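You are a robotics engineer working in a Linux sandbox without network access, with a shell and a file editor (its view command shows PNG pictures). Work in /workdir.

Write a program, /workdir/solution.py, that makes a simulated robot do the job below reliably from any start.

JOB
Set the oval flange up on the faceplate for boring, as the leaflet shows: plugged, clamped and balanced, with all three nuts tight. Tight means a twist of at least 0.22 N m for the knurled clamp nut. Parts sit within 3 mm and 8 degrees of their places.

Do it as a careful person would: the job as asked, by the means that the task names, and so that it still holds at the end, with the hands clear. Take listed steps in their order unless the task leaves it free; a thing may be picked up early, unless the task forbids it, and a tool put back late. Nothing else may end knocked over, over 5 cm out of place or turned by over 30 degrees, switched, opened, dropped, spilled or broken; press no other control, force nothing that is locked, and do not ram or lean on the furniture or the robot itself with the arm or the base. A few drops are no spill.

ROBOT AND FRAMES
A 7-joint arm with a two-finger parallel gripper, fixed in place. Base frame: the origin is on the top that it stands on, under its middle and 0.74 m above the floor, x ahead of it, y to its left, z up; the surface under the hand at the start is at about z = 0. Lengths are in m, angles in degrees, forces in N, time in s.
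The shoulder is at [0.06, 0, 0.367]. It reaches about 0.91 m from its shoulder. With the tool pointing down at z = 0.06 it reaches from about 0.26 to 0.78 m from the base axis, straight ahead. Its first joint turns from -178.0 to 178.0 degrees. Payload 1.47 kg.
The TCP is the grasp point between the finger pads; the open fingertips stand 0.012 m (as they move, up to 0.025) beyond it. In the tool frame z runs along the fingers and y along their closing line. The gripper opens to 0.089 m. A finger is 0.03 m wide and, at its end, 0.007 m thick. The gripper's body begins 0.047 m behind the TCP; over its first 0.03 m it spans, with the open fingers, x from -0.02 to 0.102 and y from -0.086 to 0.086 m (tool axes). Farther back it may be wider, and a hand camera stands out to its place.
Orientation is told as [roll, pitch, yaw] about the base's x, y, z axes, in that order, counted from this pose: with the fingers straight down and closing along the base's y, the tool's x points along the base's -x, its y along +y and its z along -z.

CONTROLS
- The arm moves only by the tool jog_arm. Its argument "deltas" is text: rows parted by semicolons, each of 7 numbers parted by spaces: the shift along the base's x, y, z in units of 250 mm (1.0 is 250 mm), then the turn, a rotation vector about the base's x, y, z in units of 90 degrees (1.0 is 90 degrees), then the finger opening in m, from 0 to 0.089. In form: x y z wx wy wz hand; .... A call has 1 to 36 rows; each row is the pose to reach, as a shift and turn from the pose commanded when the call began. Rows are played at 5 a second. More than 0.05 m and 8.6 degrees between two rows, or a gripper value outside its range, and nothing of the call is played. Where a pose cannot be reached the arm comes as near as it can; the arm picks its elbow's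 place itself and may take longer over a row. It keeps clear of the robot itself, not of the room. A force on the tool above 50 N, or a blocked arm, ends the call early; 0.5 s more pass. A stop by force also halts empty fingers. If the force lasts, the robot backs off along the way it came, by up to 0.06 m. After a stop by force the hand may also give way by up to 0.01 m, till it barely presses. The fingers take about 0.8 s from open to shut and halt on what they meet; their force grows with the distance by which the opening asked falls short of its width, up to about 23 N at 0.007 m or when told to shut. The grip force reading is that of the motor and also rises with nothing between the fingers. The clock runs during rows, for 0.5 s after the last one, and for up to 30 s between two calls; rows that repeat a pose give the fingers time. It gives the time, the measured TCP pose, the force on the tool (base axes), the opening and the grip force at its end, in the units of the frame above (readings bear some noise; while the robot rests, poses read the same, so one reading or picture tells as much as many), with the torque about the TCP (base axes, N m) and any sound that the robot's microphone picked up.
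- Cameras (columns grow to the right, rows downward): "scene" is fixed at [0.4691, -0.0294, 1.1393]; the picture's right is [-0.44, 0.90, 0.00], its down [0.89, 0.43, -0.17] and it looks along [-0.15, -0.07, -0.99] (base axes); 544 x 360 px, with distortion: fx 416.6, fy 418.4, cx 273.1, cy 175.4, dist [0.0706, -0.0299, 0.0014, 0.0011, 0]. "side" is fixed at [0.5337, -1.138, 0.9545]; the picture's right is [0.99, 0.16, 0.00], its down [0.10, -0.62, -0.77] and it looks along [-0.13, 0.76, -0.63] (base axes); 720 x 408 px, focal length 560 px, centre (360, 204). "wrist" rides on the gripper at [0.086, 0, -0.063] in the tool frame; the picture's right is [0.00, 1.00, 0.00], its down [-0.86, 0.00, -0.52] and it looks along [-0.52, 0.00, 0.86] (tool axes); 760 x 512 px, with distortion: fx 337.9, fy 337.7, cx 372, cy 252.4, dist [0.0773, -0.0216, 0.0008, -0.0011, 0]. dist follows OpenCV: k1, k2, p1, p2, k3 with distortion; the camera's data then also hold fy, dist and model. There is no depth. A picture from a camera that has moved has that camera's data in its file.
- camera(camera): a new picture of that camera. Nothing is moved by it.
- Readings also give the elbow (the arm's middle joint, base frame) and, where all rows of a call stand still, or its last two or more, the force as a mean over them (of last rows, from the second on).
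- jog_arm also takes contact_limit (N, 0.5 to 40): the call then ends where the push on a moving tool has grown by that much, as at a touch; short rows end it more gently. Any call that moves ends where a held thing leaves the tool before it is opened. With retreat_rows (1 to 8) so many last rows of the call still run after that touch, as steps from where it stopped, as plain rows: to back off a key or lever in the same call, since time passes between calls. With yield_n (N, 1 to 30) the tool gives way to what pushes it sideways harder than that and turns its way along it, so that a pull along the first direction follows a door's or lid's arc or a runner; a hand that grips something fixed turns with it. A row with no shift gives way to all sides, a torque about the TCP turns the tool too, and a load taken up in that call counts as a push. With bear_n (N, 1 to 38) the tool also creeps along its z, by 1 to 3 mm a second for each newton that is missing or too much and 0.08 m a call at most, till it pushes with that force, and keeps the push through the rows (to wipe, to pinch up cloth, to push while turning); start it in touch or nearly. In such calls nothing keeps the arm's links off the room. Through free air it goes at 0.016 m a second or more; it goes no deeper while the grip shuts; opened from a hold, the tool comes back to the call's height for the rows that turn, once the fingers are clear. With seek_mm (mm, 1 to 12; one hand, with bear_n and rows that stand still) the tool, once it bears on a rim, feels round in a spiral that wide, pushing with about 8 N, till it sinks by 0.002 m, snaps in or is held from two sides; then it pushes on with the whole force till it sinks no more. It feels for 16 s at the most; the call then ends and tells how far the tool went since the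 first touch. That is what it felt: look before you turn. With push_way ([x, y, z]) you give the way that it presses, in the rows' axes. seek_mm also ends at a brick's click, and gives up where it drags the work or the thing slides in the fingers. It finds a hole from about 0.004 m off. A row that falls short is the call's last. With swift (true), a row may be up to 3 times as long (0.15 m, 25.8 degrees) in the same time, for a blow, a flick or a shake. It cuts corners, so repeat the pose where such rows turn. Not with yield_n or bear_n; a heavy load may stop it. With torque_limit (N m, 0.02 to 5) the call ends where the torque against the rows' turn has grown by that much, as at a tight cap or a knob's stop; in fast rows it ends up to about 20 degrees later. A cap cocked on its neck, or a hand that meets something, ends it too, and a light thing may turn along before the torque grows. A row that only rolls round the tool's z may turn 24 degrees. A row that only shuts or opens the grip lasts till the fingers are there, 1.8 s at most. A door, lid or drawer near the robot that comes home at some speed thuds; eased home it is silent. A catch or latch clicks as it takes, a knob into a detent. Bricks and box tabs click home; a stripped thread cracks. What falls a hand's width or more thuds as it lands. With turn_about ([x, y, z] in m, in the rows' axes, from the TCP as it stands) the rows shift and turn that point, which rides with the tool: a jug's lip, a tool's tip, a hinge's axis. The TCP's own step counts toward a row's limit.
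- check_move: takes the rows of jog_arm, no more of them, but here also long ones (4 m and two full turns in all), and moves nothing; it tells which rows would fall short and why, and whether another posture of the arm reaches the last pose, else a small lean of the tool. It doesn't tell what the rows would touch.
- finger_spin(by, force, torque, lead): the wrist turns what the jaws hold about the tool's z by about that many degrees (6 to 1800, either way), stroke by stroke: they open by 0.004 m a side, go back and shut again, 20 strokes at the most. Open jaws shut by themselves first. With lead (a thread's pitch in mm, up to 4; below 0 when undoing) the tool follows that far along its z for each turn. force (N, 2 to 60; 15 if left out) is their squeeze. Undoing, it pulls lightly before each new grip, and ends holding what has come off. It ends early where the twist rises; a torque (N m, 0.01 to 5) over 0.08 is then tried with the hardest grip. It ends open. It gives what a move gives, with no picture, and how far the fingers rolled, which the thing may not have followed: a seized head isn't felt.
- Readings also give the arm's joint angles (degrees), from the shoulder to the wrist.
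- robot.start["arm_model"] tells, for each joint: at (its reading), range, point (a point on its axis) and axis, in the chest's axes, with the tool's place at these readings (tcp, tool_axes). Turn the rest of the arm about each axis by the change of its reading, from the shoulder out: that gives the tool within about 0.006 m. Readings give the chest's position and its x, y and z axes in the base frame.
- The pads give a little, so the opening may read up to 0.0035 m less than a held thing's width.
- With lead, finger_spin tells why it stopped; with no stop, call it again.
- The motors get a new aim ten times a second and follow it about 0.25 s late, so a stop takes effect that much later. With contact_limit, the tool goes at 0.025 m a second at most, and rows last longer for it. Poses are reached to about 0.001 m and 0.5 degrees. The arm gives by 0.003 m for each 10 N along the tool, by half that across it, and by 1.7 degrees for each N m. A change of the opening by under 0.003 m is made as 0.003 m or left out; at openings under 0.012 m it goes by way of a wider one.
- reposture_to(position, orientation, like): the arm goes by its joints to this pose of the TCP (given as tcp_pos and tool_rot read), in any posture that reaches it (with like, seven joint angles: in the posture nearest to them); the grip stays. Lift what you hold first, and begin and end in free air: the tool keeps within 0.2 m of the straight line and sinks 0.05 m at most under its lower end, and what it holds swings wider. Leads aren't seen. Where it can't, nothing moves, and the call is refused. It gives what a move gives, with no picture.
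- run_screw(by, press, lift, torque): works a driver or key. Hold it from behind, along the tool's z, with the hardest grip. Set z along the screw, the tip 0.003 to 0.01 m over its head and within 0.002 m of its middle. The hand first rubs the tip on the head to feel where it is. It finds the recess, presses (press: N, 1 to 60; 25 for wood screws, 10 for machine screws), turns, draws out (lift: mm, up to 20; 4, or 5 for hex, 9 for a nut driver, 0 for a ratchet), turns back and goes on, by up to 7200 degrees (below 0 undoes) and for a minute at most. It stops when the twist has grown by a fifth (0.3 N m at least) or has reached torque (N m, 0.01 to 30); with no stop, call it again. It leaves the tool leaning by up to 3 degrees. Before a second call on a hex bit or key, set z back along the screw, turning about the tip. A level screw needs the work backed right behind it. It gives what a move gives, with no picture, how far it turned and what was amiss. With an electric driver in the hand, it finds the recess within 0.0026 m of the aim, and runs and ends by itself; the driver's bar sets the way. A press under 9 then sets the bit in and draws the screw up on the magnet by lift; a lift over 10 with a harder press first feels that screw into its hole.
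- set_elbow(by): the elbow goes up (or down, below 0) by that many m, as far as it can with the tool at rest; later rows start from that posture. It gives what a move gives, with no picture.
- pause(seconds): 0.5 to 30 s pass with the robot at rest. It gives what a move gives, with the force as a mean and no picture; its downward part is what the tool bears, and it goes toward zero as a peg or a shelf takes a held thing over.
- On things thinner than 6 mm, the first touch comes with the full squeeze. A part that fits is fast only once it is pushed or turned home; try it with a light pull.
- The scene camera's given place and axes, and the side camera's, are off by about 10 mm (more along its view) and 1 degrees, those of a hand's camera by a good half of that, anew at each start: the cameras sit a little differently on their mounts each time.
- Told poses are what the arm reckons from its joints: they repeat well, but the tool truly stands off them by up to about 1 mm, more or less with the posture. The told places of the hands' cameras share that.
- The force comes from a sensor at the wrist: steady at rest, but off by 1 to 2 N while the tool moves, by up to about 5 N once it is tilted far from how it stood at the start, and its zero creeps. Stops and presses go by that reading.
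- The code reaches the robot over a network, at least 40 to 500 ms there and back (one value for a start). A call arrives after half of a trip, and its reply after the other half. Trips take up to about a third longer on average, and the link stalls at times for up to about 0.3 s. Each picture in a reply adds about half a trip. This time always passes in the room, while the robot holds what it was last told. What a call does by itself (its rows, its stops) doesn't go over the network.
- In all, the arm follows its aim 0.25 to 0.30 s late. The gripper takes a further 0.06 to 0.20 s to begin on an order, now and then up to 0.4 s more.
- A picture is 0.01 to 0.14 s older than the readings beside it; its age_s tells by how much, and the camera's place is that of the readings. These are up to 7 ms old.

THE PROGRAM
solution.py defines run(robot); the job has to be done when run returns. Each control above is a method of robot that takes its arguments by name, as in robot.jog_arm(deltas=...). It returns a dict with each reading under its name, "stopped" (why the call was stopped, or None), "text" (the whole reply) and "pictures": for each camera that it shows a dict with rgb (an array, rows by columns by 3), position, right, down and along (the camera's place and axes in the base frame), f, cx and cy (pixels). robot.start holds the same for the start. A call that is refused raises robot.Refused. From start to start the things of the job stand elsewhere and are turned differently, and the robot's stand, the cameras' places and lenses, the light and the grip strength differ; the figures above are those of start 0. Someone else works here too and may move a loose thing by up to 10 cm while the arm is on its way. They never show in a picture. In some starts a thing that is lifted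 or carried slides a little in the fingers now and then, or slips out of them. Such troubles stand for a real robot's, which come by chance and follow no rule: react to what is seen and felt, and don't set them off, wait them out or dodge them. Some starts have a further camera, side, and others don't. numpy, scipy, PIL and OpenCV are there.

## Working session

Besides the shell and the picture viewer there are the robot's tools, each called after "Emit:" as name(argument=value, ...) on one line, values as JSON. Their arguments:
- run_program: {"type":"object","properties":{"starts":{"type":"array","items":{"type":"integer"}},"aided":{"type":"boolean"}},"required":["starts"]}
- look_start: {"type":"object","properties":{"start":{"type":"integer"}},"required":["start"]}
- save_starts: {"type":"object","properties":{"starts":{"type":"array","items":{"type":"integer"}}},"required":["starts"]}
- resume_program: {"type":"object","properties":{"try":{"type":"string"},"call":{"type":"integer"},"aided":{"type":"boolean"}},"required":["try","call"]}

Start 0 reads:
time_s: 0.0
tcp_pos: [0.3329, -0.3178, 0.3076]
tool_rot: [0.0, 0.1, 0.1]
ft_force: [0.0, 0.0, 0.0]
torque: [0.0, 0.0, 0.0]
grip_width: 0.0888
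gripper_force: 0.1
joint angles: [-52.9, -8.3, 3.4, 129.3, 0.5, 59.1, 130.2]
elbow: [0.068, -0.0059, 0.665]
chest position: [-0.0002, -0.0, 0.3669]
chest axes: [[1.0, 0.0004, 0.0], [-0.0004, 1.0, 0.0], [0.0, 0.0, 1.0]]
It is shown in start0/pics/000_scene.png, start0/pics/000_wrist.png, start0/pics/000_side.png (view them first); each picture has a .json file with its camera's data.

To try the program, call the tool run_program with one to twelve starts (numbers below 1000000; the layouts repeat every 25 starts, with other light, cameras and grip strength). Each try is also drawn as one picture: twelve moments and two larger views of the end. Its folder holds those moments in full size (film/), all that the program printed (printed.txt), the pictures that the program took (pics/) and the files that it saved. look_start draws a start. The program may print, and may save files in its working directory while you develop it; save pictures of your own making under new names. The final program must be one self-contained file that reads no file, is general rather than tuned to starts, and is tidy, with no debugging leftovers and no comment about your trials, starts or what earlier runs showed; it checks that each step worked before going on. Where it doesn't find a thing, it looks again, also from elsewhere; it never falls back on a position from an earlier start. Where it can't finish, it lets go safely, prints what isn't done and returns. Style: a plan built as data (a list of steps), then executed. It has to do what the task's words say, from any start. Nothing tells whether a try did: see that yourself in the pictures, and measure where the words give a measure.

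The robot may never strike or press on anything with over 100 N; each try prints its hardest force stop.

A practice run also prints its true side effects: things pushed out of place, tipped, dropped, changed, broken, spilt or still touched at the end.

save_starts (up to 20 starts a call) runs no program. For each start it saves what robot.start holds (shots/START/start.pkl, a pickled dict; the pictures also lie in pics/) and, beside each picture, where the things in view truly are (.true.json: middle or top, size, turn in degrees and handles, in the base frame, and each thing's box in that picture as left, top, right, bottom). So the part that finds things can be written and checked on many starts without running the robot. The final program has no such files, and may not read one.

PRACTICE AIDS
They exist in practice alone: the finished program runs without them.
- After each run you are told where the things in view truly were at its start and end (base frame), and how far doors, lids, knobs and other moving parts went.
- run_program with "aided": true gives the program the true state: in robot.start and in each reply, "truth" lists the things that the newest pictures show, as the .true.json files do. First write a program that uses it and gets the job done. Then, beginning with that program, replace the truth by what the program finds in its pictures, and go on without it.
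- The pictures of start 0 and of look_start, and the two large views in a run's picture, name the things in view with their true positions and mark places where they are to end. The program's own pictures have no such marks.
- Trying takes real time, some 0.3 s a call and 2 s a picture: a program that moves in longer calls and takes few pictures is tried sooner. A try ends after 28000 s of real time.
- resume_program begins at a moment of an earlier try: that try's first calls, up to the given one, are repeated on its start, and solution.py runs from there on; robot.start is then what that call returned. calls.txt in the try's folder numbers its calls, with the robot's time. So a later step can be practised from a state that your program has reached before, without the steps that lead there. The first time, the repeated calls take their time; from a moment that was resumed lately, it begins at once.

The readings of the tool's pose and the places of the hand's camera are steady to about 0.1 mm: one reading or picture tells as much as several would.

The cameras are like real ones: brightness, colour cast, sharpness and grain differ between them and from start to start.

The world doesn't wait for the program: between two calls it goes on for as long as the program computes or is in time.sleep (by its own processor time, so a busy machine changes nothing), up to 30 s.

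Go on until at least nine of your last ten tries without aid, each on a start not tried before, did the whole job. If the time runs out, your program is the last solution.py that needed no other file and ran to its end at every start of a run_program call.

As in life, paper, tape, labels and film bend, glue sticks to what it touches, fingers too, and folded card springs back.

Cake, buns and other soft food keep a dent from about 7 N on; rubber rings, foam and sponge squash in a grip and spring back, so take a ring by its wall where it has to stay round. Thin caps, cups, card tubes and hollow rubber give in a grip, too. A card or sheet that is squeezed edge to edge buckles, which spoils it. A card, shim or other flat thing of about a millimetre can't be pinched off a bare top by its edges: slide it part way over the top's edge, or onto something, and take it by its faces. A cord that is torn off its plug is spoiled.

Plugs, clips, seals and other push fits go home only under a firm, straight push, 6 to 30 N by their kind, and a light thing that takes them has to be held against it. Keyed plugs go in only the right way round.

```bash
cd /workdir; ls -laR . | head -50; for f in start0/pics/*.json; do echo $f; cat $f; echo; done; nproc; free -g; python3 -c "import sys,cv2,scipy,numpy;print(sys.version,cv2.__version__,scipy.__version__,numpy.__version__)"
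```

```text
.:
total 16
drwxr-xr-x  4 agent agent 4096 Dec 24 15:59 .
drwxr-xr-x 22 root  root  4096 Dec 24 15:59 ..
drwxr-xr-x  2 agent agent 4096 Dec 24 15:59 pics
drwxr-xr-x  3 agent agent 4096 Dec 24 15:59 start0

./pics:
total 8
drwxr-xr-x 2 agent agent 4096 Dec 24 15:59 .
drwxr-xr-x 4 agent agent 4096 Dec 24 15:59 ..

./start0:
total 12
drwxr-xr-x 3 agent agent 4096 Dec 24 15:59 .
drwxr-xr-x 4 agent agent 4096 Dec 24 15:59 ..
drwxr-xr-x 2 agent agent 4096 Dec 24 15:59 pics

./start0/pics:
total 1168
drwxr-xr-x 2 agent agent   4096 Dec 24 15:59 .
drwxr-xr-x 3 agent agent   4096 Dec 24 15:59 ..
-rw-r--r-- 1 agent agent    275 Jan  1  1970 000_scene.json
-rw-r--r-- 1 agent agent 252879 Jan  1  1970 000_scene.png
-rw-r--r-- 1 agent agent    197 Jan  1  1970 000_side.json
-rw-r--r-- 1 agent agent 378484 Jan  1  1970 000_side.png
-rw-r--r-- 1 agent agent    274 Jan  1  1970 000_wrist.json
-rw-r--r-- 1 agent agent 537902 Jan  1  1970 000_wrist.png
start0/pics/000_scene.json
{"position": [0.4691, -0.0294, 1.1393], "right": [-0.4373, 0.8993, 0.0], "down": [0.887, 0.4313, -0.165], "along": [-0.1484, -0.0721, -0.9863], "f": 416.6, "cx": 273.1, "cy": 175.4, "fy": 418.4, "dist": [0.0706, -0.0299, 0.0014, 0.0011, 0], "model": "radial", "age_s": 0.106}
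start0/pics/000_side.json
{"position": [0.5337, -1.138, 0.9545], "right": [0.9866, 0.1633, 0.0], "down": [0.1032, -0.6238, -0.7747], "along": [-0.1265, 0.7643, -0.6323], "f": 560.5, "cx": 360.0, "cy": 204.0, "age_s": 0.079}
start0/pics/000_wrist.json
{"position": [0.247, -0.3184, 0.3703], "right": [-0.0018, 1.0, 0.0006], "down": [0.8556, 0.0012, 0.5178], "along": [0.5178, 0.0014, -0.8556], "f": 337.9, "cx": 372.0, "cy": 252.4, "fy": 337.7, "dist": [0.0773, -0.0216, 0.0008, -0.0011, 0], "model": "radial", "age_s": 0.014}
2
               total        used        free      shared  buff/cache   available
Mem:               3           0           3           0           0           3
Swap:              0           0           0
3.13.15 (main, Aug  5 2026, 12:25:43) [GCC 15.3.0] 4.12.0 1.16.1 2.3.5
```

View /workdir/start0/pics/000_scene.png

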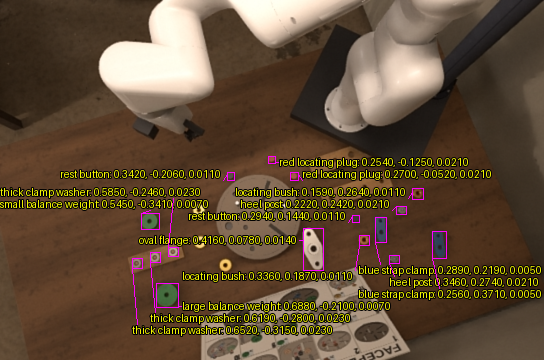

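View /workdir/start0/pics/000_wrist.png

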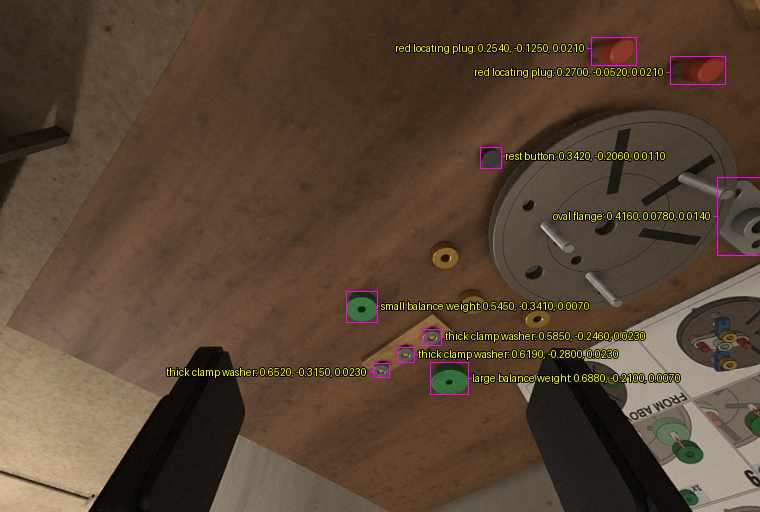

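View /workdir/start0/pics/000_side.png

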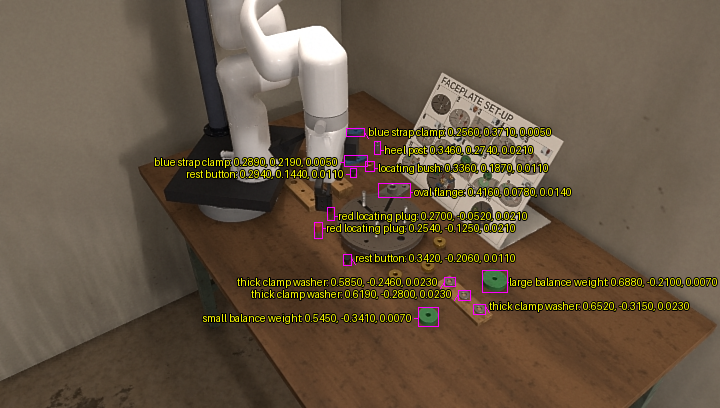

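Emit:
save_starts(starts=[0,1,2,3,4,5,6,7,8,9,10,11])

```text
shots/0: start.pkl, pics/000_scene.true.json, pics/000_wrist.true.json, pics/000_side.true.json
shots/1: start.pkl, pics/000_scene.true.json, pics/000_wrist.true.json, pics/000_side.true.json
shots/2: start.pkl, pics/000_scene.true.json, pics/000_wrist.true.json, pics/000_side.true.json
shots/3: start.pkl, pics/000_scene.true.json, pics/000_wrist.true.json, pics/000_side.true.json
shots/4: start.pkl, pics/000_scene.true.json, pics/000_wrist.true.json, pics/000_side.true.json
shots/5: start.pkl, pics/000_scene.true.json, pics/000_wrist.true.json, pics/000_side.true.json
shots/6: start.pkl, pics/000_scene.true.json, pics/000_wrist.true.json, pics/000_side.true.json
shots/7: start.pkl, pics/000_scene.true.json, pics/000_wrist.true.json, pics/000_side.true.json
shots/8: start.pkl, pics/000_scene.true.json, pics/000_wrist.true.json, pics/000_side.true.json
shots/9: start.pkl, pics/000_scene.true.json, pics/000_wrist.true.json, pics/000_side.true.json
shots/10: start.pkl, pics/000_scene.true.json, pics/000_wrist.true.json, pics/000_side.true.json
shots/11: start.pkl, pics/000_scene.true.json, pics/000_wrist.true.json, pics/000_side.true.json
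```

```bash
cd /workdir; ls -R shots/0; cat shots/0/pics/000_scene.true.json; echo; cat shots/0/pics/000_wrist.true.json; echo; python3 -c "
import pickle
d=pickle.load(open('shots/0/start.pkl','rb'))
for k,v in d.items():
    if k=='pictures':
        for c,p in v.items(): print(c,{a:(b if a!='rgb' else b.shape) for a,b in p.items()})
    else: print(k,v)
"
```

```text
shots/0:
pics
start.pkl

shots/0/pics:
000_scene.json
000_scene.png
000_scene.true.json
000_side.json
000_side.png
000_side.true.json
000_wrist.json
000_wrist.png
000_wrist.true.json
{"time_s": 0.0, "things": [{"name": "oval flange", "centre": [0.416, 0.078, 0.014], "size": [0.11, 0.05, 0.028], "yaw": -138.0, "tilt": 0, "foot_top_z": [0.0, 0.028], "box": [303, 228, 323, 270]}, {"name": "locating bush", "centre": [0.159, 0.264, 0.011], "size": [0.026, 0.026, 0.022], "yaw": -63.0, "tilt": 0, "foot_top_z": [0.0, 0.022], "box": [412, 188, 423, 199]}, {"name": "rest button", "centre": [0.342, -0.206, 0.011], "size": [0.018, 0.018, 0.022], "yaw": 26.0, "tilt": 0, "foot_top_z": [0.0, 0.022], "box": [227, 172, 234, 180]}, {"name": "red locating plug", "centre": [0.27, -0.052, 0.021], "size": [0.018, 0.018, 0.042], "yaw": -75.0, "tilt": 0, "foot_top_z": [0.0, 0.042], "box": [290, 172, 298, 180]}, {"name": "heel post", "centre": [0.222, 0.242, 0.021], "size": [0.02, 0.02, 0.041], "yaw": -21.0, "tilt": 0, "foot_top_z": [0.0, 0.041], "box": [396, 206, 406, 214]}, {"name": "blue strap clamp", "centre": [0.289, 0.219, 0.005], "size": [0.024, 0.066, 0.01], "yaw": 118.0, "tilt": 0, "foot_top_z": [0.0, 0.01], "box": [375, 217, 386, 242]}, {"name": "locating bush", "centre": [0.336, 0.187, 0.011], "size": [0.026, 0.026, 0.022], "yaw": 144.0, "tilt": 0, "foot_top_z": [0.0, 0.022], "box": [359, 235, 369, 245]}, {"name": "rest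 button", "centre": [0.294, 0.144, 0.011], "size": [0.018, 0.018, 0.022], "yaw": 160.0, "tilt": 0, "foot_top_z": [0.0, 0.022], "box": [352, 215, 359, 222]}, {"name": "red locating plug", "centre": [0.254, -0.125, 0.021], "size": [0.018, 0.018, 0.042], "yaw": 146.0, "tilt": 0, "foot_top_z": [0.0, 0.042], "box": [268, 156, 275, 163]}, {"name": "heel post", "centre": [0.346, 0.274, 0.021], "size": [0.02, 0.02, 0.041], "yaw": 38.0, "tilt": 0, "foot_top_z": [0.0, 0.041], "box": [389, 255, 399, 263]}, {"name": "blue strap clamp", "centre": [0.256, 0.371, 0.005], "size": [0.024, 0.066, 0.01], "yaw": 121.0, "tilt": 0, "foot_top_z": [0.0, 0.01], "box": [432, 231, 446, 258]}, {"name": "large balance weight", "centre": [0.688, -0.21, 0.007], "size": [0.056, 0.056, 0.014], "yaw": -70.0, "tilt": 0, "foot_top_z": [0.0, 0.014], "box": [156, 283, 178, 307]}, {"name": "small balance weight", "centre": [0.545, -0.341, 0.007], "size": [0.042, 0.042, 0.014], "yaw": 9.0, "tilt": 0, "foot_top_z": [0.0, 0.014], "box": [141, 213, 159, 229]}, {"name": "thick clamp washer", "centre": [0.585, -0.246, 0.023], "size": [0.024, 0.024, 0.005], "yaw": -46.0, "tilt": 0, "foot_top_z": [0.02, 0.025], "box": [168, 247, 178, 256]}, {"name": "thick clamp washer", "centre": [0.619, -0.28, 0.023], "size": [0.024, 0.024, 0.005], "yaw": -46.0, "tilt": 0, "foot_top_z": [0.02, 0.025], "box": [150, 252, 160, 262]}, {"name": "thick clamp washer", "centre": [0.652, -0.315, 0.023], "size": [0.024, 0.024, 0.005], "yaw": -46.0, "tilt": 0, "foot_top_z": [0.02, 0.025], "box": [132, 258, 142, 268]}]}
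{"time_s": 0.0, "things": [{"name": "oval flange", "centre": [0.416, 0.078, 0.014], "size": [0.11, 0.05, 0.028], "yaw": -138.0, "tilt": 0, "foot_top_z": [0.0, 0.028], "box": [717, 177, 767, 255]}, {"name": "locating bush", "centre": [0.159, 0.264, 0.011], "size": [0.026, 0.026, 0.022], "yaw": -63.0, "tilt": 0, "foot_top_z": [0.0, 0.022]}, {"name": "rest button", "centre": [0.342, -0.206, 0.011], "size": [0.018, 0.018, 0.022], "yaw": 26.0, "tilt": 0, "foot_top_z": [0.0, 0.022], "box": [480, 147, 501, 168]}, {"name": "red locating plug", "centre": [0.27, -0.052, 0.021], "size": [0.018, 0.018, 0.042], "yaw": -75.0, "tilt": 0, "foot_top_z": [0.0, 0.042], "box": [670, 56, 725, 84]}, {"name": "heel post", "centre": [0.222, 0.242, 0.021], "size": [0.02, 0.02, 0.041], "yaw": -21.0, "tilt": 0, "foot_top_z": [0.0, 0.041]}, {"name": "blue strap clamp", "centre": [0.289, 0.219, 0.005], "size": [0.024, 0.066, 0.01], "yaw": 118.0, "tilt": 0, "foot_top_z": [0.0, 0.01]}, {"name": "locating bush", "centre": [0.336, 0.187, 0.011], "size": [0.026, 0.026, 0.022], "yaw": 144.0, "tilt": 0, "foot_top_z": [0.0, 0.022]}, {"name": "rest button", "centre": [0.294, 0.144, 0.011], "size": [0.018, 0.018, 0.022], "yaw": 160.0, "tilt": 0, "foot_top_z": [0.0, 0.022]}, {"name": "red locating plug", "centre": [0.254, -0.125, 0.021], "size": [0.018, 0.018, 0.042], "yaw": 146.0, "tilt": 0, "foot_top_z": [0.0, 0.042], "box": [591, 37, 636, 65]}, {"name": "heel post", "centre": [0.346, 0.274, 0.021], "size": [0.02, 0.02, 0.041], "yaw": 38.0, "tilt": 0, "foot_top_z": [0.0, 0.041]}, {"name": "blue strap clamp", "centre": [0.256, 0.371, 0.005], "size": [0.024, 0.066, 0.01], "yaw": 121.0, "tilt": 0, "foot_top_z": [0.0, 0.01]}, {"name": "large balance weight", "centre": [0.688, -0.21, 0.007], "size": [0.056, 0.056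, 0.014], "yaw": -70.0, "tilt": 0, "foot_top_z": [0.0, 0.014], "box": [430, 362, 468, 394]}, {"name": "small balance weight", "centre": [0.545, -0.341, 0.007], "size": [0.042, 0.042, 0.014], "yaw": 9.0, "tilt": 0, "foot_top_z": [0.0, 0.014], "box": [346, 291, 377, 322]}, {"name": "thick clamp washer", "centre": [0.585, -0.246, 0.023], "size": [0.024, 0.024, 0.005], "yaw": -46.0, "tilt": 0, "foot_top_z": [0.02, 0.025], "box": [422, 329, 441, 345]}, {"name": "thick clamp washer", "centre": [0.619, -0.28, 0.023], "size": [0.024, 0.024, 0.005], "yaw": -46.0, "tilt": 0, "foot_top_z": [0.02, 0.025], "box": [397, 347, 414, 362]}, {"name": "thick clamp washer", "centre": [0.652, -0.315, 0.023], "size": [0.024, 0.024, 0.005], "yaw": -46.0, "tilt": 0, "foot_top_z": [0.02, 0.025], "box": [373, 363, 389, 377]}]}
stopped None
text time_s: 0.0
tcp_pos: [0.3329, -0.3178, 0.3076]
tool_rot: [0.0, 0.1, 0.1]
ft_force: [0.0, 0.0, 0.0]
torque: [0.0, 0.0, 0.0]
grip_width: 0.0888
gripper_force: 0.1
joint angles: [-52.9, -8.3, 3.4, 129.3, 0.5, 59.1, 130.2]
elbow: [0.068, -0.0059, 0.665]
chest position: [-0.0002, -0.0, 0.3669]
chest axes: [[1.0, 0.0004, 0.0], [-0.0004, 1.0, 0.0], [0.0, 0.0, 1.0]]
time_s 0.0
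tcp_pos [0.3329, -0.3178, 0.3076]
tool_rot [0.0, 0.1, 0.1]
ft_force [0.0, 0.0, 0.0]
torque [0.0, 0.0, 0.0]
grip_width 0.0888
gripper_force 0.1
joint angles [-52.9, -8.3, 3.4, 129.3, 0.5, 59.1, 130.2]
elbow [0.068, -0.0059, 0.665]
chest position [-0.0002, -0.0, 0.3669]
chest axes [[1.0, 0.0004, 0.0], [-0.0004, 1.0, 0.0], [0.0, 0.0, 1.0]]
scene {'position': array([ 0.4691, -0.0294,  1.1393]), 'right': array([-0.4373,  0.8993,  0.    ]), 'down': array([ 0.887 ,  0.4313, -0.165 ]), 'along': array([-0.1484, -0.0721, -0.9863]), 'f': 416.6, 'cx': 273.1, 'cy': 175.4, 'fy': 418.4, 'dist': array([ 0.0706, -0.0299,  0.0014,  0.0011,  0.    ]), 'model': 'radial', 'age_s': 0.106, 'rgb': (360, 544, 3)}
wrist {'position': array([ 0.247 , -0.3184,  0.3703]), 'right': array([-1.8e-03,  1.0e+00,  6.0e-04]), 'down': array([0.8556, 0.0012, 0.5178]), 'along': array([ 0.5178,  0.0014, -0.8556]), 'f': 337.9, 'cx': 372.0, 'cy': 252.4, 'fy': 337.7, 'dist': array([ 0.0773, -0.0216,  0.0008, -0.0011,  0.    ]), 'model': 'radial', 'age_s': 0.014, 'rgb': (512, 760, 3)}
side {'position': array([ 0.5337, -1.138 ,  0.9545]), 'right': array([0.9866, 0.1633, 0.    ]), 'down': array([ 0.1032, -0.6238, -0.7747]), 'along': array([-0.1265,  0.7643, -0.6323]), 'f': 560.5, 'cx': 360.0, 'cy': 204.0, 'age_s': 0.079, 'rgb': (408, 720, 3)}
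arm_model {'at': [-52.93, -8.35, 3.44, 129.32, 0.54, 59.08, 130.16], 'range': [[-175.0, 175.0], [-116.0, 118.0], [-175.0, 175.0], [-3.0, 181.0], [-175.0, 175.0], [-95.0, 178.0], [-175.0, 175.0]], 'point': [[0.06, 0.0, 0.0], [0.06, 0.0, 0.0], [0.0344, 0.0339, 0.2899], [0.0681, -0.0055, 0.2975], [0.2839, -0.2599, 0.1876], [0.2839, -0.2599, 0.1876], [0.3328, -0.3179, 0.0905]], 'axis': [[0.0, 0.0, 1.0], [0.7979, 0.6028, 0.0], [-0.0875, 0.1158, 0.9894], [0.7607, 0.649, -0.0087], [0.553, -0.6551, -0.5149], [0.7639, 0.6454, -0.0006], [-0.0012, 0.0005, -1.0]], 'slides': [False, False, False, False, False, False, False], 'tcp': [0.3326, -0.3178, -0.0593], 'tool_axes': [[-1.0, -0.0006, 0.0012], [-0.0006, 1.0, 0.0005], [-0.0012, 0.0005, -1.0]]}
```

```bash
cd /workdir; python3 -c "
from PIL import Image
import glob
ims=[Image.open(f'shots/{i}/pics/000_scene.png') for i in range(12)]
print([i.size for i in ims])
W=max(i.size[0] for i in ims);H=max(i.size[1] for i in ims)
m=Image.new('RGB',(W*3,H*4))
for k,i in enumerate(ims): m.paste(i,((k%3)*W,(k//3)*H))
m.save('pics/m_scene.png')
ims=[Image.open(f'shots/{i}/pics/000_wrist.png') for i in range(12)]
print([i.size for i in ims])
W=max(i.size[0] for i in ims);H=max(i.size[1] for i in ims)
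m=Image.new('RGB',(W*3,H*4))
for k,i in enumerate(ims): m.paste(i,((k%3)*W,(k//3)*H))
m.save('pics/m_wrist.png')
"
```

```text
[(544, 360), (544, 360), (544, 360), (544, 360), (544, 360), (544, 360), (544, 360), (544, 360), (544, 360), (544, 360), (544, 360), (544, 360)]
[(760, 512), (760, 512), (760, 512), (760, 512), (760, 512), (760, 512), (760, 512), (760, 512), (760, 512), (760, 512), (760, 512), (760, 512)]
```

View /workdir/pics/m_scene.png

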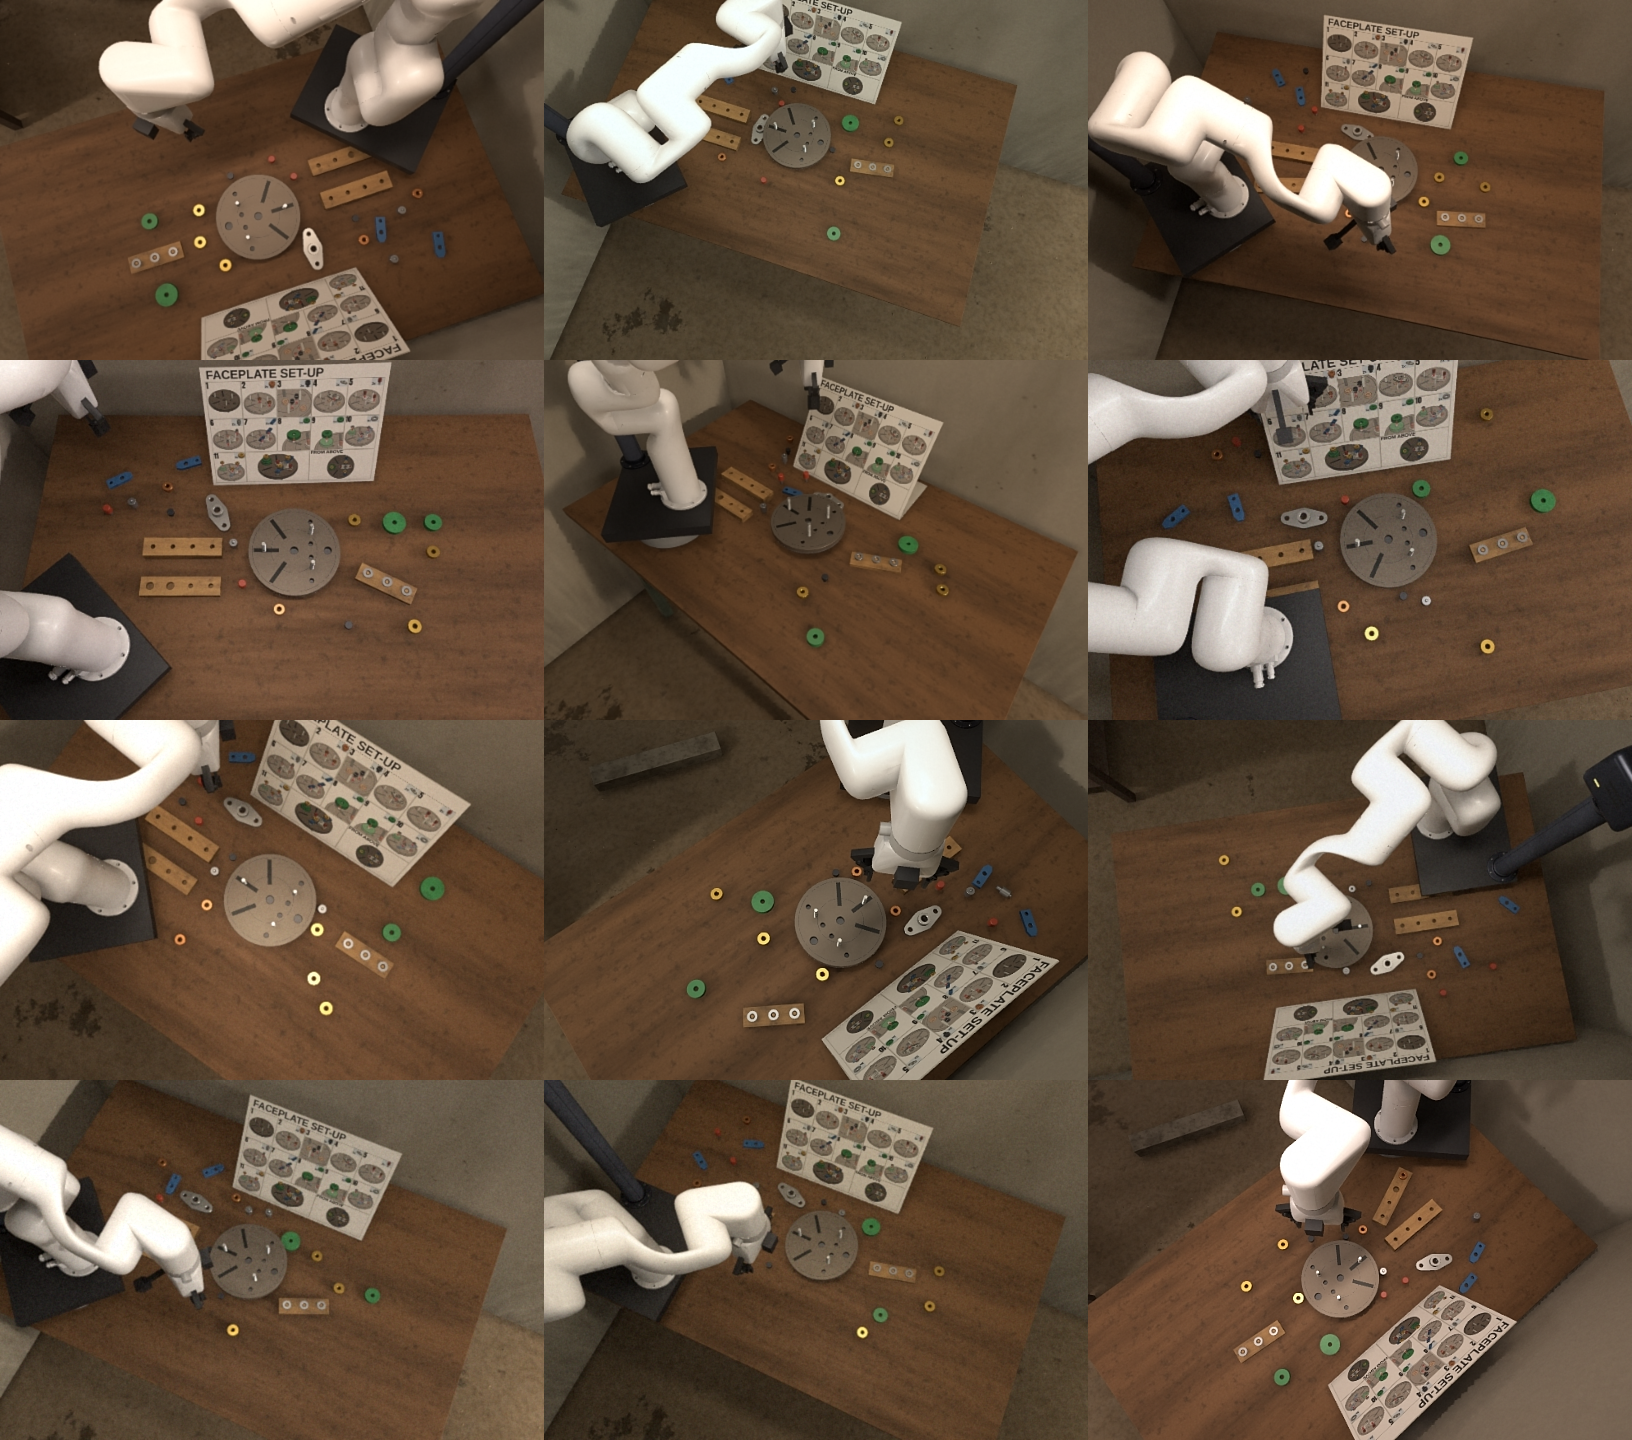

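View /workdir/pics/m_wrist.png

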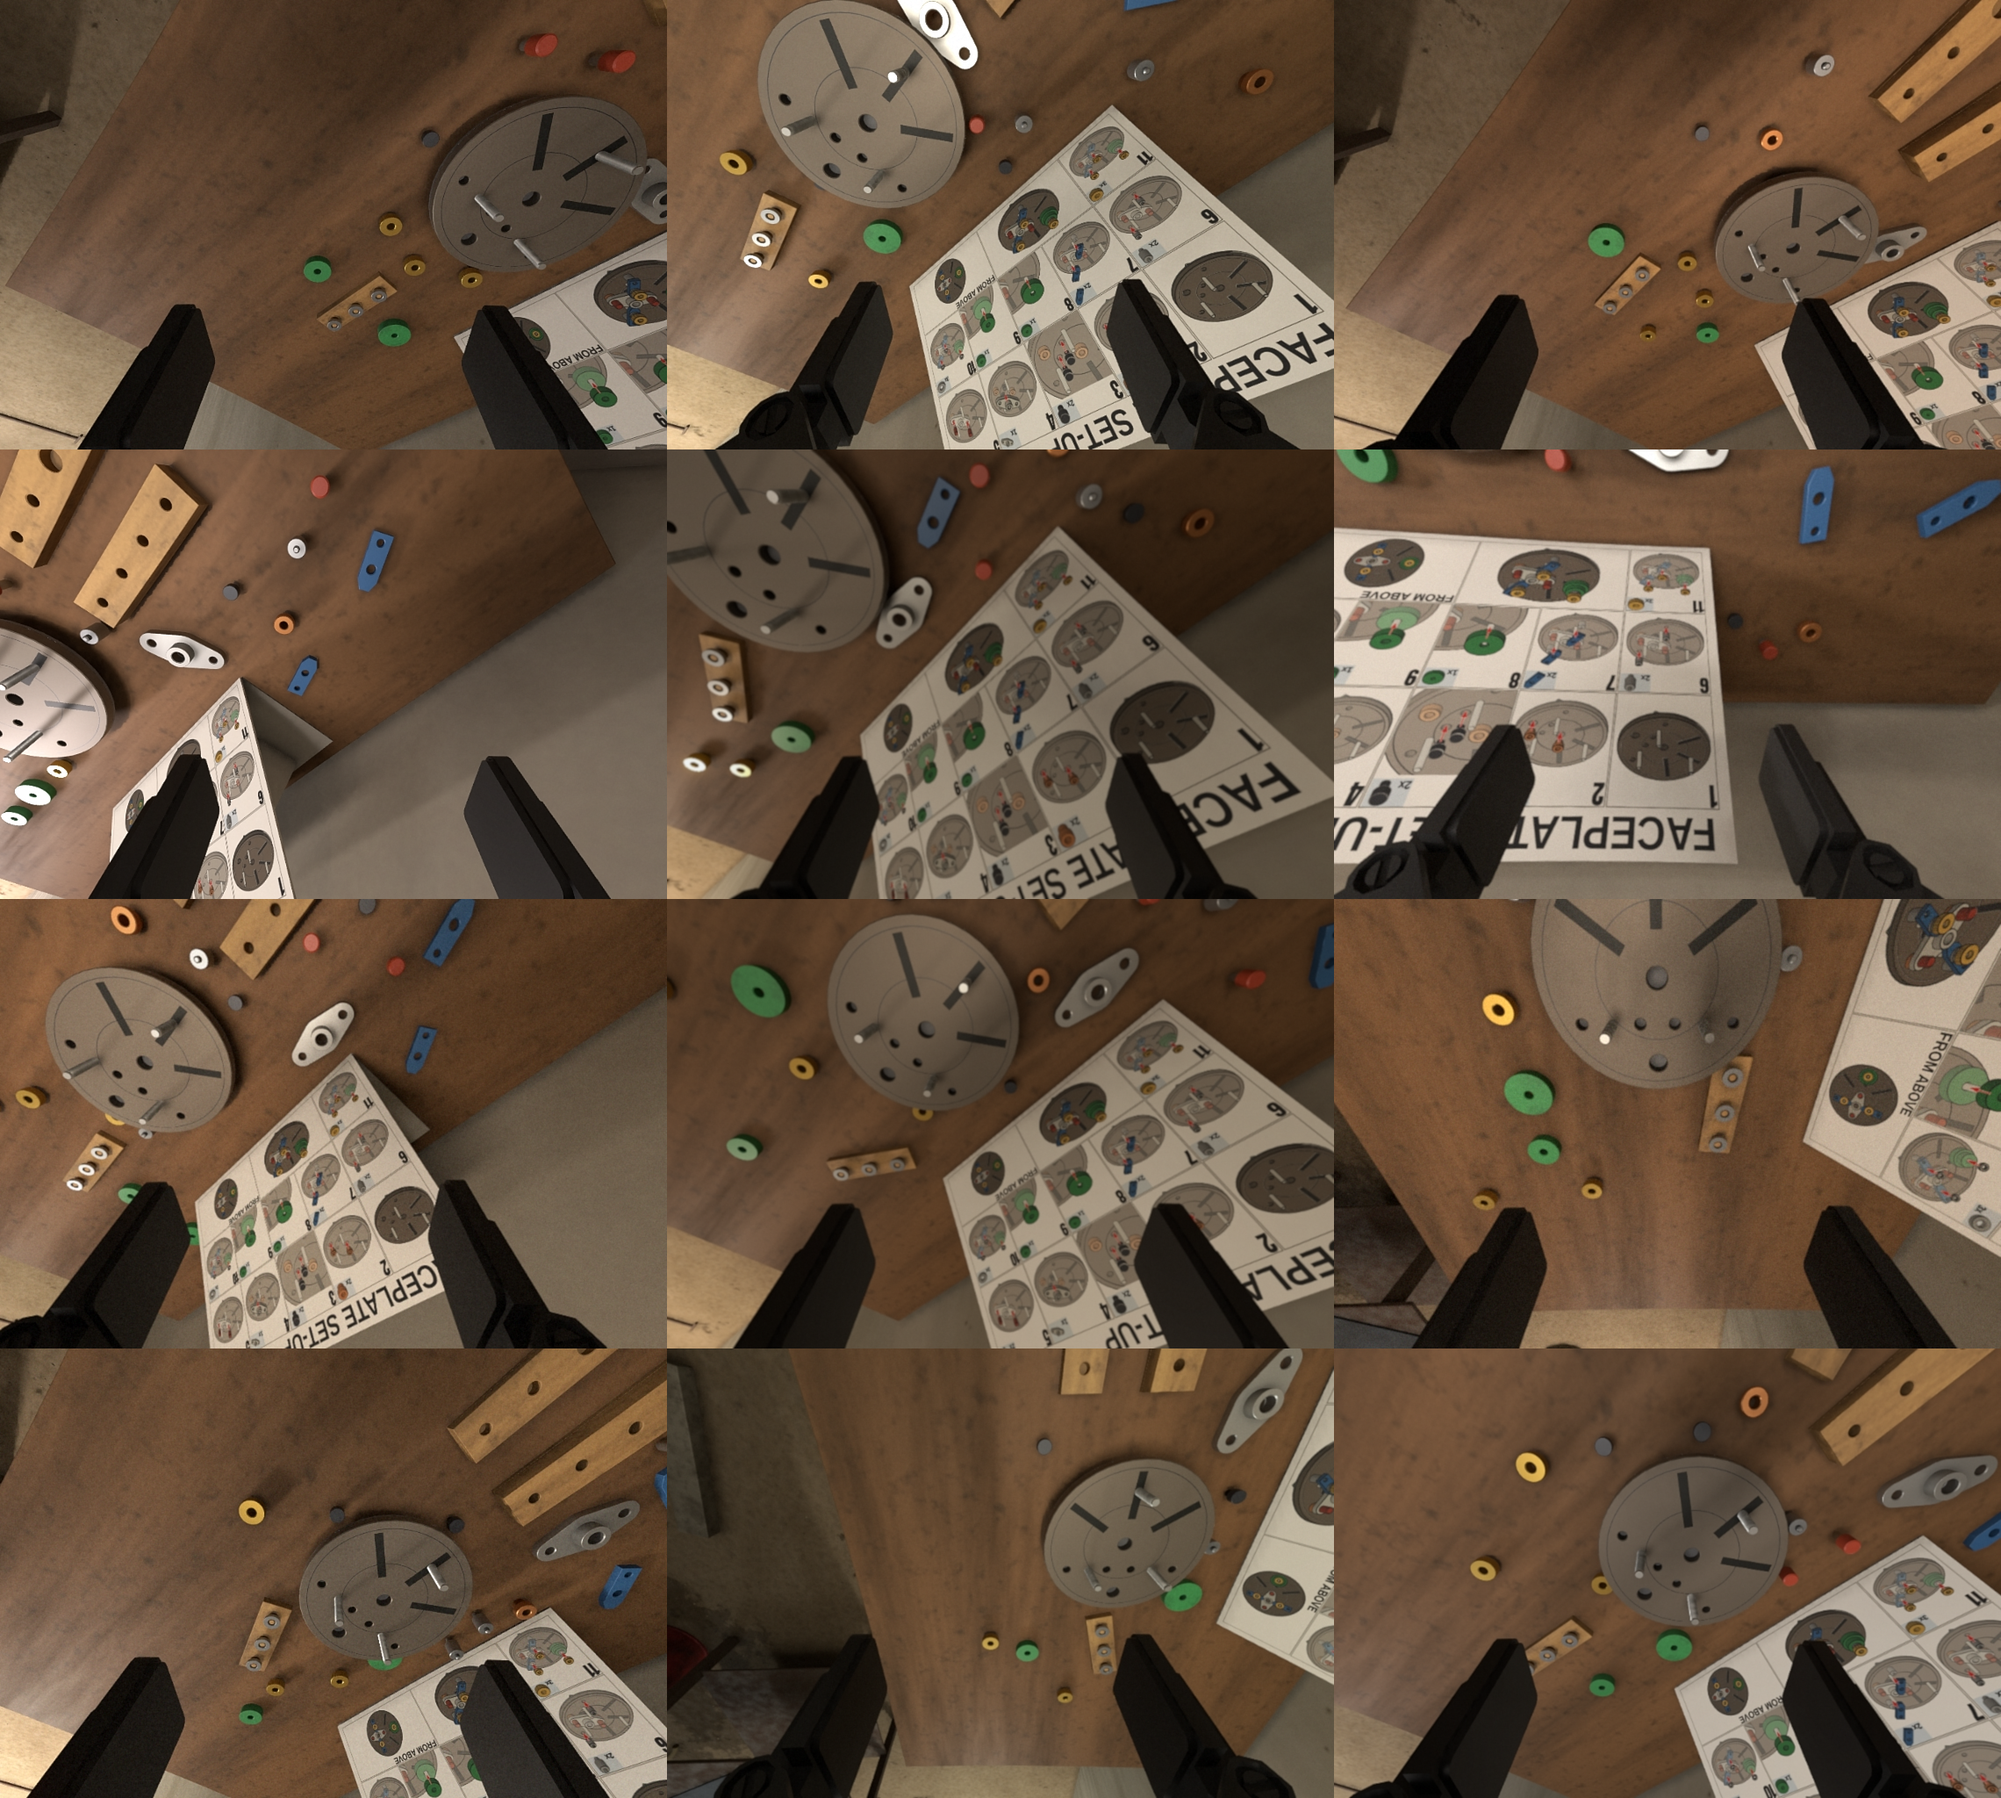

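```bash
cd /workdir; mkdir -p dev; cat > dev/geo.py <<'EOF'
import numpy as np, cv2, pickle, json
def K(p): return np.array([[p['f'],0,p['cx']],[0,p.get('fy',p['f']),p['cy']],[0,0,1.]])
def D(p): return np.array(p.get('dist',[0,0,0,0,0]),float)
def Rm(p):
    R=np.array([p['right'],p['down'],p['along']],float).T
    u,_,v=np.linalg.svd(R); return u@v
def rays(p,uv):
    uv=np.array(uv,float).reshape(-1,1,2)
    n=cv2.undistortPoints(uv,K(p),D(p)).reshape(-1,2)
    return np.c_[n,np.ones(len(n))]@Rm(p).T
def back(p,uv,z):
    r=rays(p,uv); o=np.array(p['position'],float)
    return o+r*((z-o[2])/r[:,2])[:,None]
def proj(p,P):
    P=np.array(P,float).reshape(-1,3)
    c=(P-np.array(p['position']))@Rm(p)
    return cv2.projectPoints(c,np.zeros(3),np.zeros(3),K(p),D(p))[0].reshape(-1,2)
def tri(obs):
    A=np.zeros((3,3));b=np.zeros(3)
    for p,uv in obs:
        r=rays(p,uv)[0]; r/=np.linalg.norm(r); M=np.eye(3)-np.outer(r,r)
        A+=M;b+=M@np.array(p['position'])
    return np.linalg.solve(A,b)
def load(i): return pickle.load(open(f'/workdir/shots/{i}/start.pkl','rb'))
EOF
cd dev; python3 -c "
from geo import *
d=load(0); s=d['pictures']['scene']; sd=d['pictures']['side']
print(back(s,[(202,317),(357,268),(258,216)],0.0))
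print(back(s,[(258,216)],0.03))
print(back(sd,[(395,165),(513,250)],0))
print(tri([(s,(409,351)),(sd,(443,73))]))
"
```

```text
[[ 0.71263402 -0.11668028  0.        ]
 [ 0.42344443  0.19607908  0.        ]
 [ 0.41615677 -0.10089537  0.        ]]
[[ 0.41755087 -0.09901276  0.03      ]]
[[ 4.14746645e-01  2.11766392e-01  0.00000000e+00]
 [ 7.41189628e-01 -9.87304802e-02 -1.11022302e-16]]
[0.52986834 0.29764137 0.26148376]
```

Emit:
look_start(start=3)

```text
time_s: 0.0
tcp_pos: [0.3511, 0.2963, 0.3211]
tool_rot: [0.0, 0.0, 0.0]
ft_force: [0.0, 0.0, 0.0]
torque: [0.0, 0.0, 0.0]
grip_width: 0.0888
gripper_force: 0.1
joint angles: [38.6, -9.9, 6.5, 128.5, 1.3, 61.3, -135.5]
elbow: [0.0571, 0.0049, 0.6651]
chest position: [-0.0001, -0.0, 0.3668]
chest axes: [[1.0, 0.0004, 0.0], [-0.0004, 1.0, 0.0], [0.0, 0.0, 1.0]]
pictures: runs/002_start3/pics/000_scene.png, runs/002_start3/pics/000_wrist.png, runs/002_start3/pics/000_side.png
```

```bash
cd /workdir; cat > dev/base.py <<'EOF'
import numpy as np, cv2, pickle
from scipy.spatial.transform import Rotation as Rot
R0=np.diag([-1.,1,-1])
def rot(rpy): return Rot.from_euler('xyz',rpy,degrees=True)
class Arm:
    def __init__(s,robot):
        s.r=robot; s.last=robot.start; s.p=np.array(robot.start['tcp_pos']); s.R=rot(robot.start['tool_rot']); s.g=min(0.089,robot.start['grip_width']); s.n=0
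    def sync(s):
        s.p=np.array(s.last['tcp_pos']); s.R=rot(s.last['tool_rot'])
    def go(s,p=None,R=None,g=None,step=0.045,hold=0,**kw):
        p=s.p if p is None else np.array(p,float); R=s.R if R is None else R; g=s.g if g is None else g
        d=p-s.p; w=(R*s.R.inv()).as_rotvec(degrees=True)
        n=max(1,int(np.ceil(max(np.linalg.norm(d)/step,np.linalg.norm(w)/8.4))))
        rows=[' '.join('%.5f'%v for v in [*(d*k/n/0.25),*(w*k/n/90),g]) for k in list(range(1,n+1))+[n]*hold]
        s.last=s.r.jog_arm(deltas=';'.join(rows),**kw); s.g=g
        if s.last['stopped']: s.sync()
        else: s.p=p; s.R=R
        return s.last
    def shot(s,name,cam='wrist'):
        r=s.r.camera(camera=cam); p=r['pictures'][cam]
        pickle.dump(dict(p,tcp=s.last['tcp_pos'],rot=s.last['tool_rot']),open(name+'.pkl','wb'))
        return p
EOF
cat dev/base.py > solution.py; cat >> solution.py <<'EOF'
def run(robot):
    a=Arm(robot)
    BL=np.array([0.42,0.203,0]); BR=np.array([0.727,-0.107,0]); TL=np.array([0.53,0.298,0.261])
    ex=BR-BL; ey=TL-BL; n=np.cross(ex,ey); n/=np.linalg.norm(n)
    print(n)
    R=rot([0,0,44])*rot([0,-25,0])
    k=0
    r=a.go([0.33,-0.15,0.33],rot([0,0,44]))
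    print(r['text'], r['pictures'].keys())
    for v in (0.72,0.42,0.2):
        for u in (0.17,0.5,0.83):
            c=BL+u*ex+v*ey+n*0.15
            p=c-R.as_matrix()@R0@np.array([0.086,0,-0.063])
            if v<0.3: p[2]=max(p[2],0.10)
            r=a.go(p,R); print(p,r['text'])
            a.shot('leaf%d'%k); k+=1
EOF
```

```text
(no output)
```

Emit:
run_program(starts=[0])

```text
start 0: the program ran to its end; ended at 23 s after 19 calls; force stops 0; side effects: none; picture: runs/003_start0/film.png
truly, at the start (base frame, m): oval flange middle [0.416, 0.078, 0.014], turned -138.0 degrees; locating bush middle [0.159, 0.264, 0.011], turned -63.0 degrees; rest button middle [0.342, -0.206, 0.011], turned 26.0 degrees; red locating plug middle [0.27, -0.052, 0.021], turned -75.0 degrees; heel post middle [0.222, 0.242, 0.021], turned -21.0 degrees; blue strap clamp middle [0.289, 0.219, 0.005], turned 118.0 degrees; locating bush middle [0.336, 0.187, 0.011], turned 144.0 degrees; rest button middle [0.294, 0.144, 0.011], turned 160.0 degrees; red locating plug middle [0.254, -0.125, 0.021], turned 146.0 degrees; heel post middle [0.346, 0.274, 0.021], turned 38.0 degrees; blue strap clamp middle [0.256, 0.371, 0.005], turned 121.0 degrees; large balance weight middle [0.688, -0.21, 0.007], turned -70.0 degrees; small balance weight middle [0.545, -0.341, 0.007], turned 9.0 degrees; thick clamp washer middle [0.585, -0.246, 0.023], turned -46.0 degrees; thick clamp washer middle [0.619, -0.28, 0.023], turned -46.0 degrees; thick clamp washer middle [0.652, -0.315, 0.023], turned -46.0 degrees
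truly, at the end (base frame, m): oval flange middle [0.416, 0.078, 0.014], turned -138.0 degrees; locating bush middle [0.159, 0.264, 0.011], turned -63.0 degrees; rest button middle [0.342, -0.206, 0.011], turned 26.0 degrees; red locating plug middle [0.27, -0.052, 0.021], turned -75.0 degrees; heel post middle [0.222, 0.242, 0.021], turned -21.0 degrees; blue strap clamp middle [0.289, 0.219, 0.005], turned 118.0 degrees; locating bush middle [0.336, 0.187, 0.011], turned 144.0 degrees; rest button middle [0.294, 0.144, 0.011], turned 160.0 degrees; red locating plug middle [0.254, -0.125, 0.021], turned 146.0 degrees; heel post middle [0.346, 0.274, 0.021], turned 38.0 degrees; blue strap clamp middle [0.256, 0.371, 0.005], turned 121.0 degrees; large balance weight middle [0.688, -0.21, 0.007], turned -70.0 degrees; small balance weight middle [0.545, -0.341, 0.007], turned 9.0 degrees; thick clamp washer middle [0.585, -0.246, 0.023], turned -46.0 degrees; thick clamp washer middle [0.619, -0.28, 0.023], turned -46.0 degrees; thick clamp washer middle [0.652, -0.315, 0.023], turned -46.0 degrees
172, -0.0049, 0.643]
joints allow a turn about the tool's z of: [70.0, -360.0]
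chest position: [-0.0002, -0.0, 0.3669]
chest axes: [[1.0, 0.0, 0.0], [0.0, 1.0, 0.0], [0.0, 0.0, 1.0]]
[0.60175243 0.06827318 0.16171681] time_s: 13.0
tcp_pos: [0.6018, 0.0689, 0.1618]
tool_rot: [0.1, -25.2, 43.9]
ft_force: [-0.5, -0.6, 0.7]
torque: [0.03, -0.05, -0.01]
grip_width: 0.0888
gripper_force: 0.1
joint angles: [-27.5, 24.3, 32.8, 128.0, 18.5, 13.1, 119.5]
elbow: [0.216, -0.0491, 0.6157]
joints allow a turn about the tool's z of: [80.0, -360.0]
chest position: [-0.0002, -0.0, 0.3669]
chest axes: [[1.0, 0.0, 0.0], [0.0, 1.0, 0.0], [0.0, 0.0, 1.0]]
[ 0.70306243 -0.03402682  0.16171681] time_s: 14.7
tcp_pos: [0.7029, -0.0336, 0.1624]
tool_rot: [0.2, -25.2, 44.0]
ft_force: [-1.3, -0.8, 1.0]
torque: [0.05, -0.14, -0.03]
grip_width: 0.0888
gripper_force: 0.0
joint angles: [-27.6, 38.8, 23.7, 101.0, 12.3, 28.4, 115.2]
elbow: [0.2661, -0.0838, 0.5648]
joints allow a turn about the tool's z of: [80.0, -340.0]
chest position: [-0.0002, -0.0, 0.3669]
chest axes: [[1.0, 0.0, 0.0], [0.0, 1.0, 0.0], [0.0, 0.0, 1.0]]
[0.47624243 0.14967318 0.10429681] time_s: 17.8
tcp_pos: [0.477, 0.1496, 0.1046]
tool_rot: [0.1, -25.2, 43.9]
ft_force: [-0.7, -0.5, 0.7]
torque: [0.03, -0.08, -0.01]
grip_width: 0.0888
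gripper_force: 0.0
joint angles: [-26.9, 25.8, 46.5, 149.7, 28.7, -11.9, 119.7]
elbow: [0.2201, -0.0381, 0.6151]
joints allow a turn about the tool's z of: [110.0, -360.0]
chest position: [-0.0002, -0.0, 0.3669]
chest axes: [[1.0, 0.0, 0.0], [0.0, 1.0, 0.0], [0.0, 0.0, 1.0]]
[0.57755243 0.04737318 0.10429681] time_s: 20.3
tcp_pos: [0.5764, 0.0481, 0.1041]
tool_rot: [0.1, -25.2, 43.9]
ft_force: [-1.0, -0.7, 0.5]
torque: [0.07, -0.12, -0.02]
grip_width: 0.0888
gripper_force: 0.0
joint angles: [-31.9, 31.5, 34.6, 132.4, 19.5, 3.8, 112.7]
elbow: [0.2369, -0.0749, 0.5941]
joints allow a turn about the tool's z of: [90.0, -360.0]
chest position: [-0.0002, -0.0, 0.3669]
chest axes: [[1.0, 0.0, 0.0], [0.0, 1.0, 0.0], [0.0, 0.0, 1.0]]
[ 0.67886243 -0.05492682  0.10429681] time_s: 22.2
tcp_pos: [0.6781, -0.0544, 0.1043]
tool_rot: [0.2, -25.1, 43.9]
ft_force: [-0.9, -1.0, 1.2]
torque: [0.07, -0.07, -0.01]
grip_width: 0.0888
gripper_force: 0.1
joint angles: [-32.0, 43.4, 25.4, 105.6, 12.0, 21.0, 110.4]
elbow: [0.272, -0.106, 0.5469]
joints allow a turn about the tool's z of: [90.0, -330.0]
chest position: [-0.0002, -0.0, 0.3669]
chest axes: [[1.0, -0.0001, 0.0], [0.0001, 1.0, 0.0], [0.0, 0.0, 1.0]]
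```

```bash
cd /workdir; ls runs/003_start0 runs/003_start0/pics; head -20 runs/003_start0/printed.txt; cd dev; python3 -c "
from geo import *
from PIL import Image
ims=[]
for k in range(9):
    p=pickle.load(open(f'../runs/003_start0/leaf{k}.pkl','rb'))
    ims.append(cv2.undistort(p['rgb'],K(p),D(p))[::-1,::-1])
m=np.vstack([np.hstack(ims[i*3:i*3+3]) for i in range(3)])
Image.fromarray(m).save('../pics/m.png')
"
```

```text
runs/003_start0:
calls.txt
film
film.png
leaf0.pkl
leaf1.pkl
leaf2.pkl
leaf3.pkl
leaf4.pkl
leaf5.pkl
leaf6.pkl
leaf7.pkl
leaf8.pkl
pics
printed.txt
solution.py

runs/003_start0/pics:
000_scene.json
000_scene.png
000_side.json
000_side.png
000_wrist.json
000_wrist.png
003_wrist.json
003_wrist.png
006_wrist.json
006_wrist.png
008_wrist.json
008_wrist.png
010_wrist.json
010_wrist.png
013_wrist.json
013_wrist.png
015_wrist.json
015_wrist.png
017_wrist.json
017_wrist.png
020_wrist.json
020_wrist.png
022_wrist.json
022_wrist.png
[-0.62111384 -0.61510306  0.4856602 ]
time_s: 1.9
tcp_pos: [0.3297, -0.1496, 0.3301]
tool_rot: [0.0, 0.2, 43.9]
ft_force: [0.0, -0.3, 0.0]
torque: [0.04, 0.0, 0.0]
grip_width: 0.0888
gripper_force: 0.0
joint angles: [-37.8, -32.7, 7.8, 145.8, 4.4, 66.7, 103.0]
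elbow: [-0.026, 0.0759, 0.642]
joints allow a turn about the tool's z of: [140.0, -350.0]
chest position: [-0.0002, -0.0, 0.3669]
chest axes: [[1.0, 0.0, 0.0], [0.0, 1.0, 0.0], [0.0, 0.0, 1.0]] dict_keys([])
[0.53344243 0.19907318 0.24001681] time_s: 4.6
tcp_pos: [0.5324, 0.1994, 0.2395]
tool_rot: [0.2, -25.0, 43.9]
ft_force: [-0.6, -1.0, 0.9]
torque: [0.08, -0.03, 0.01]
grip_width: 0.0888
gripper_force: 0.0
```

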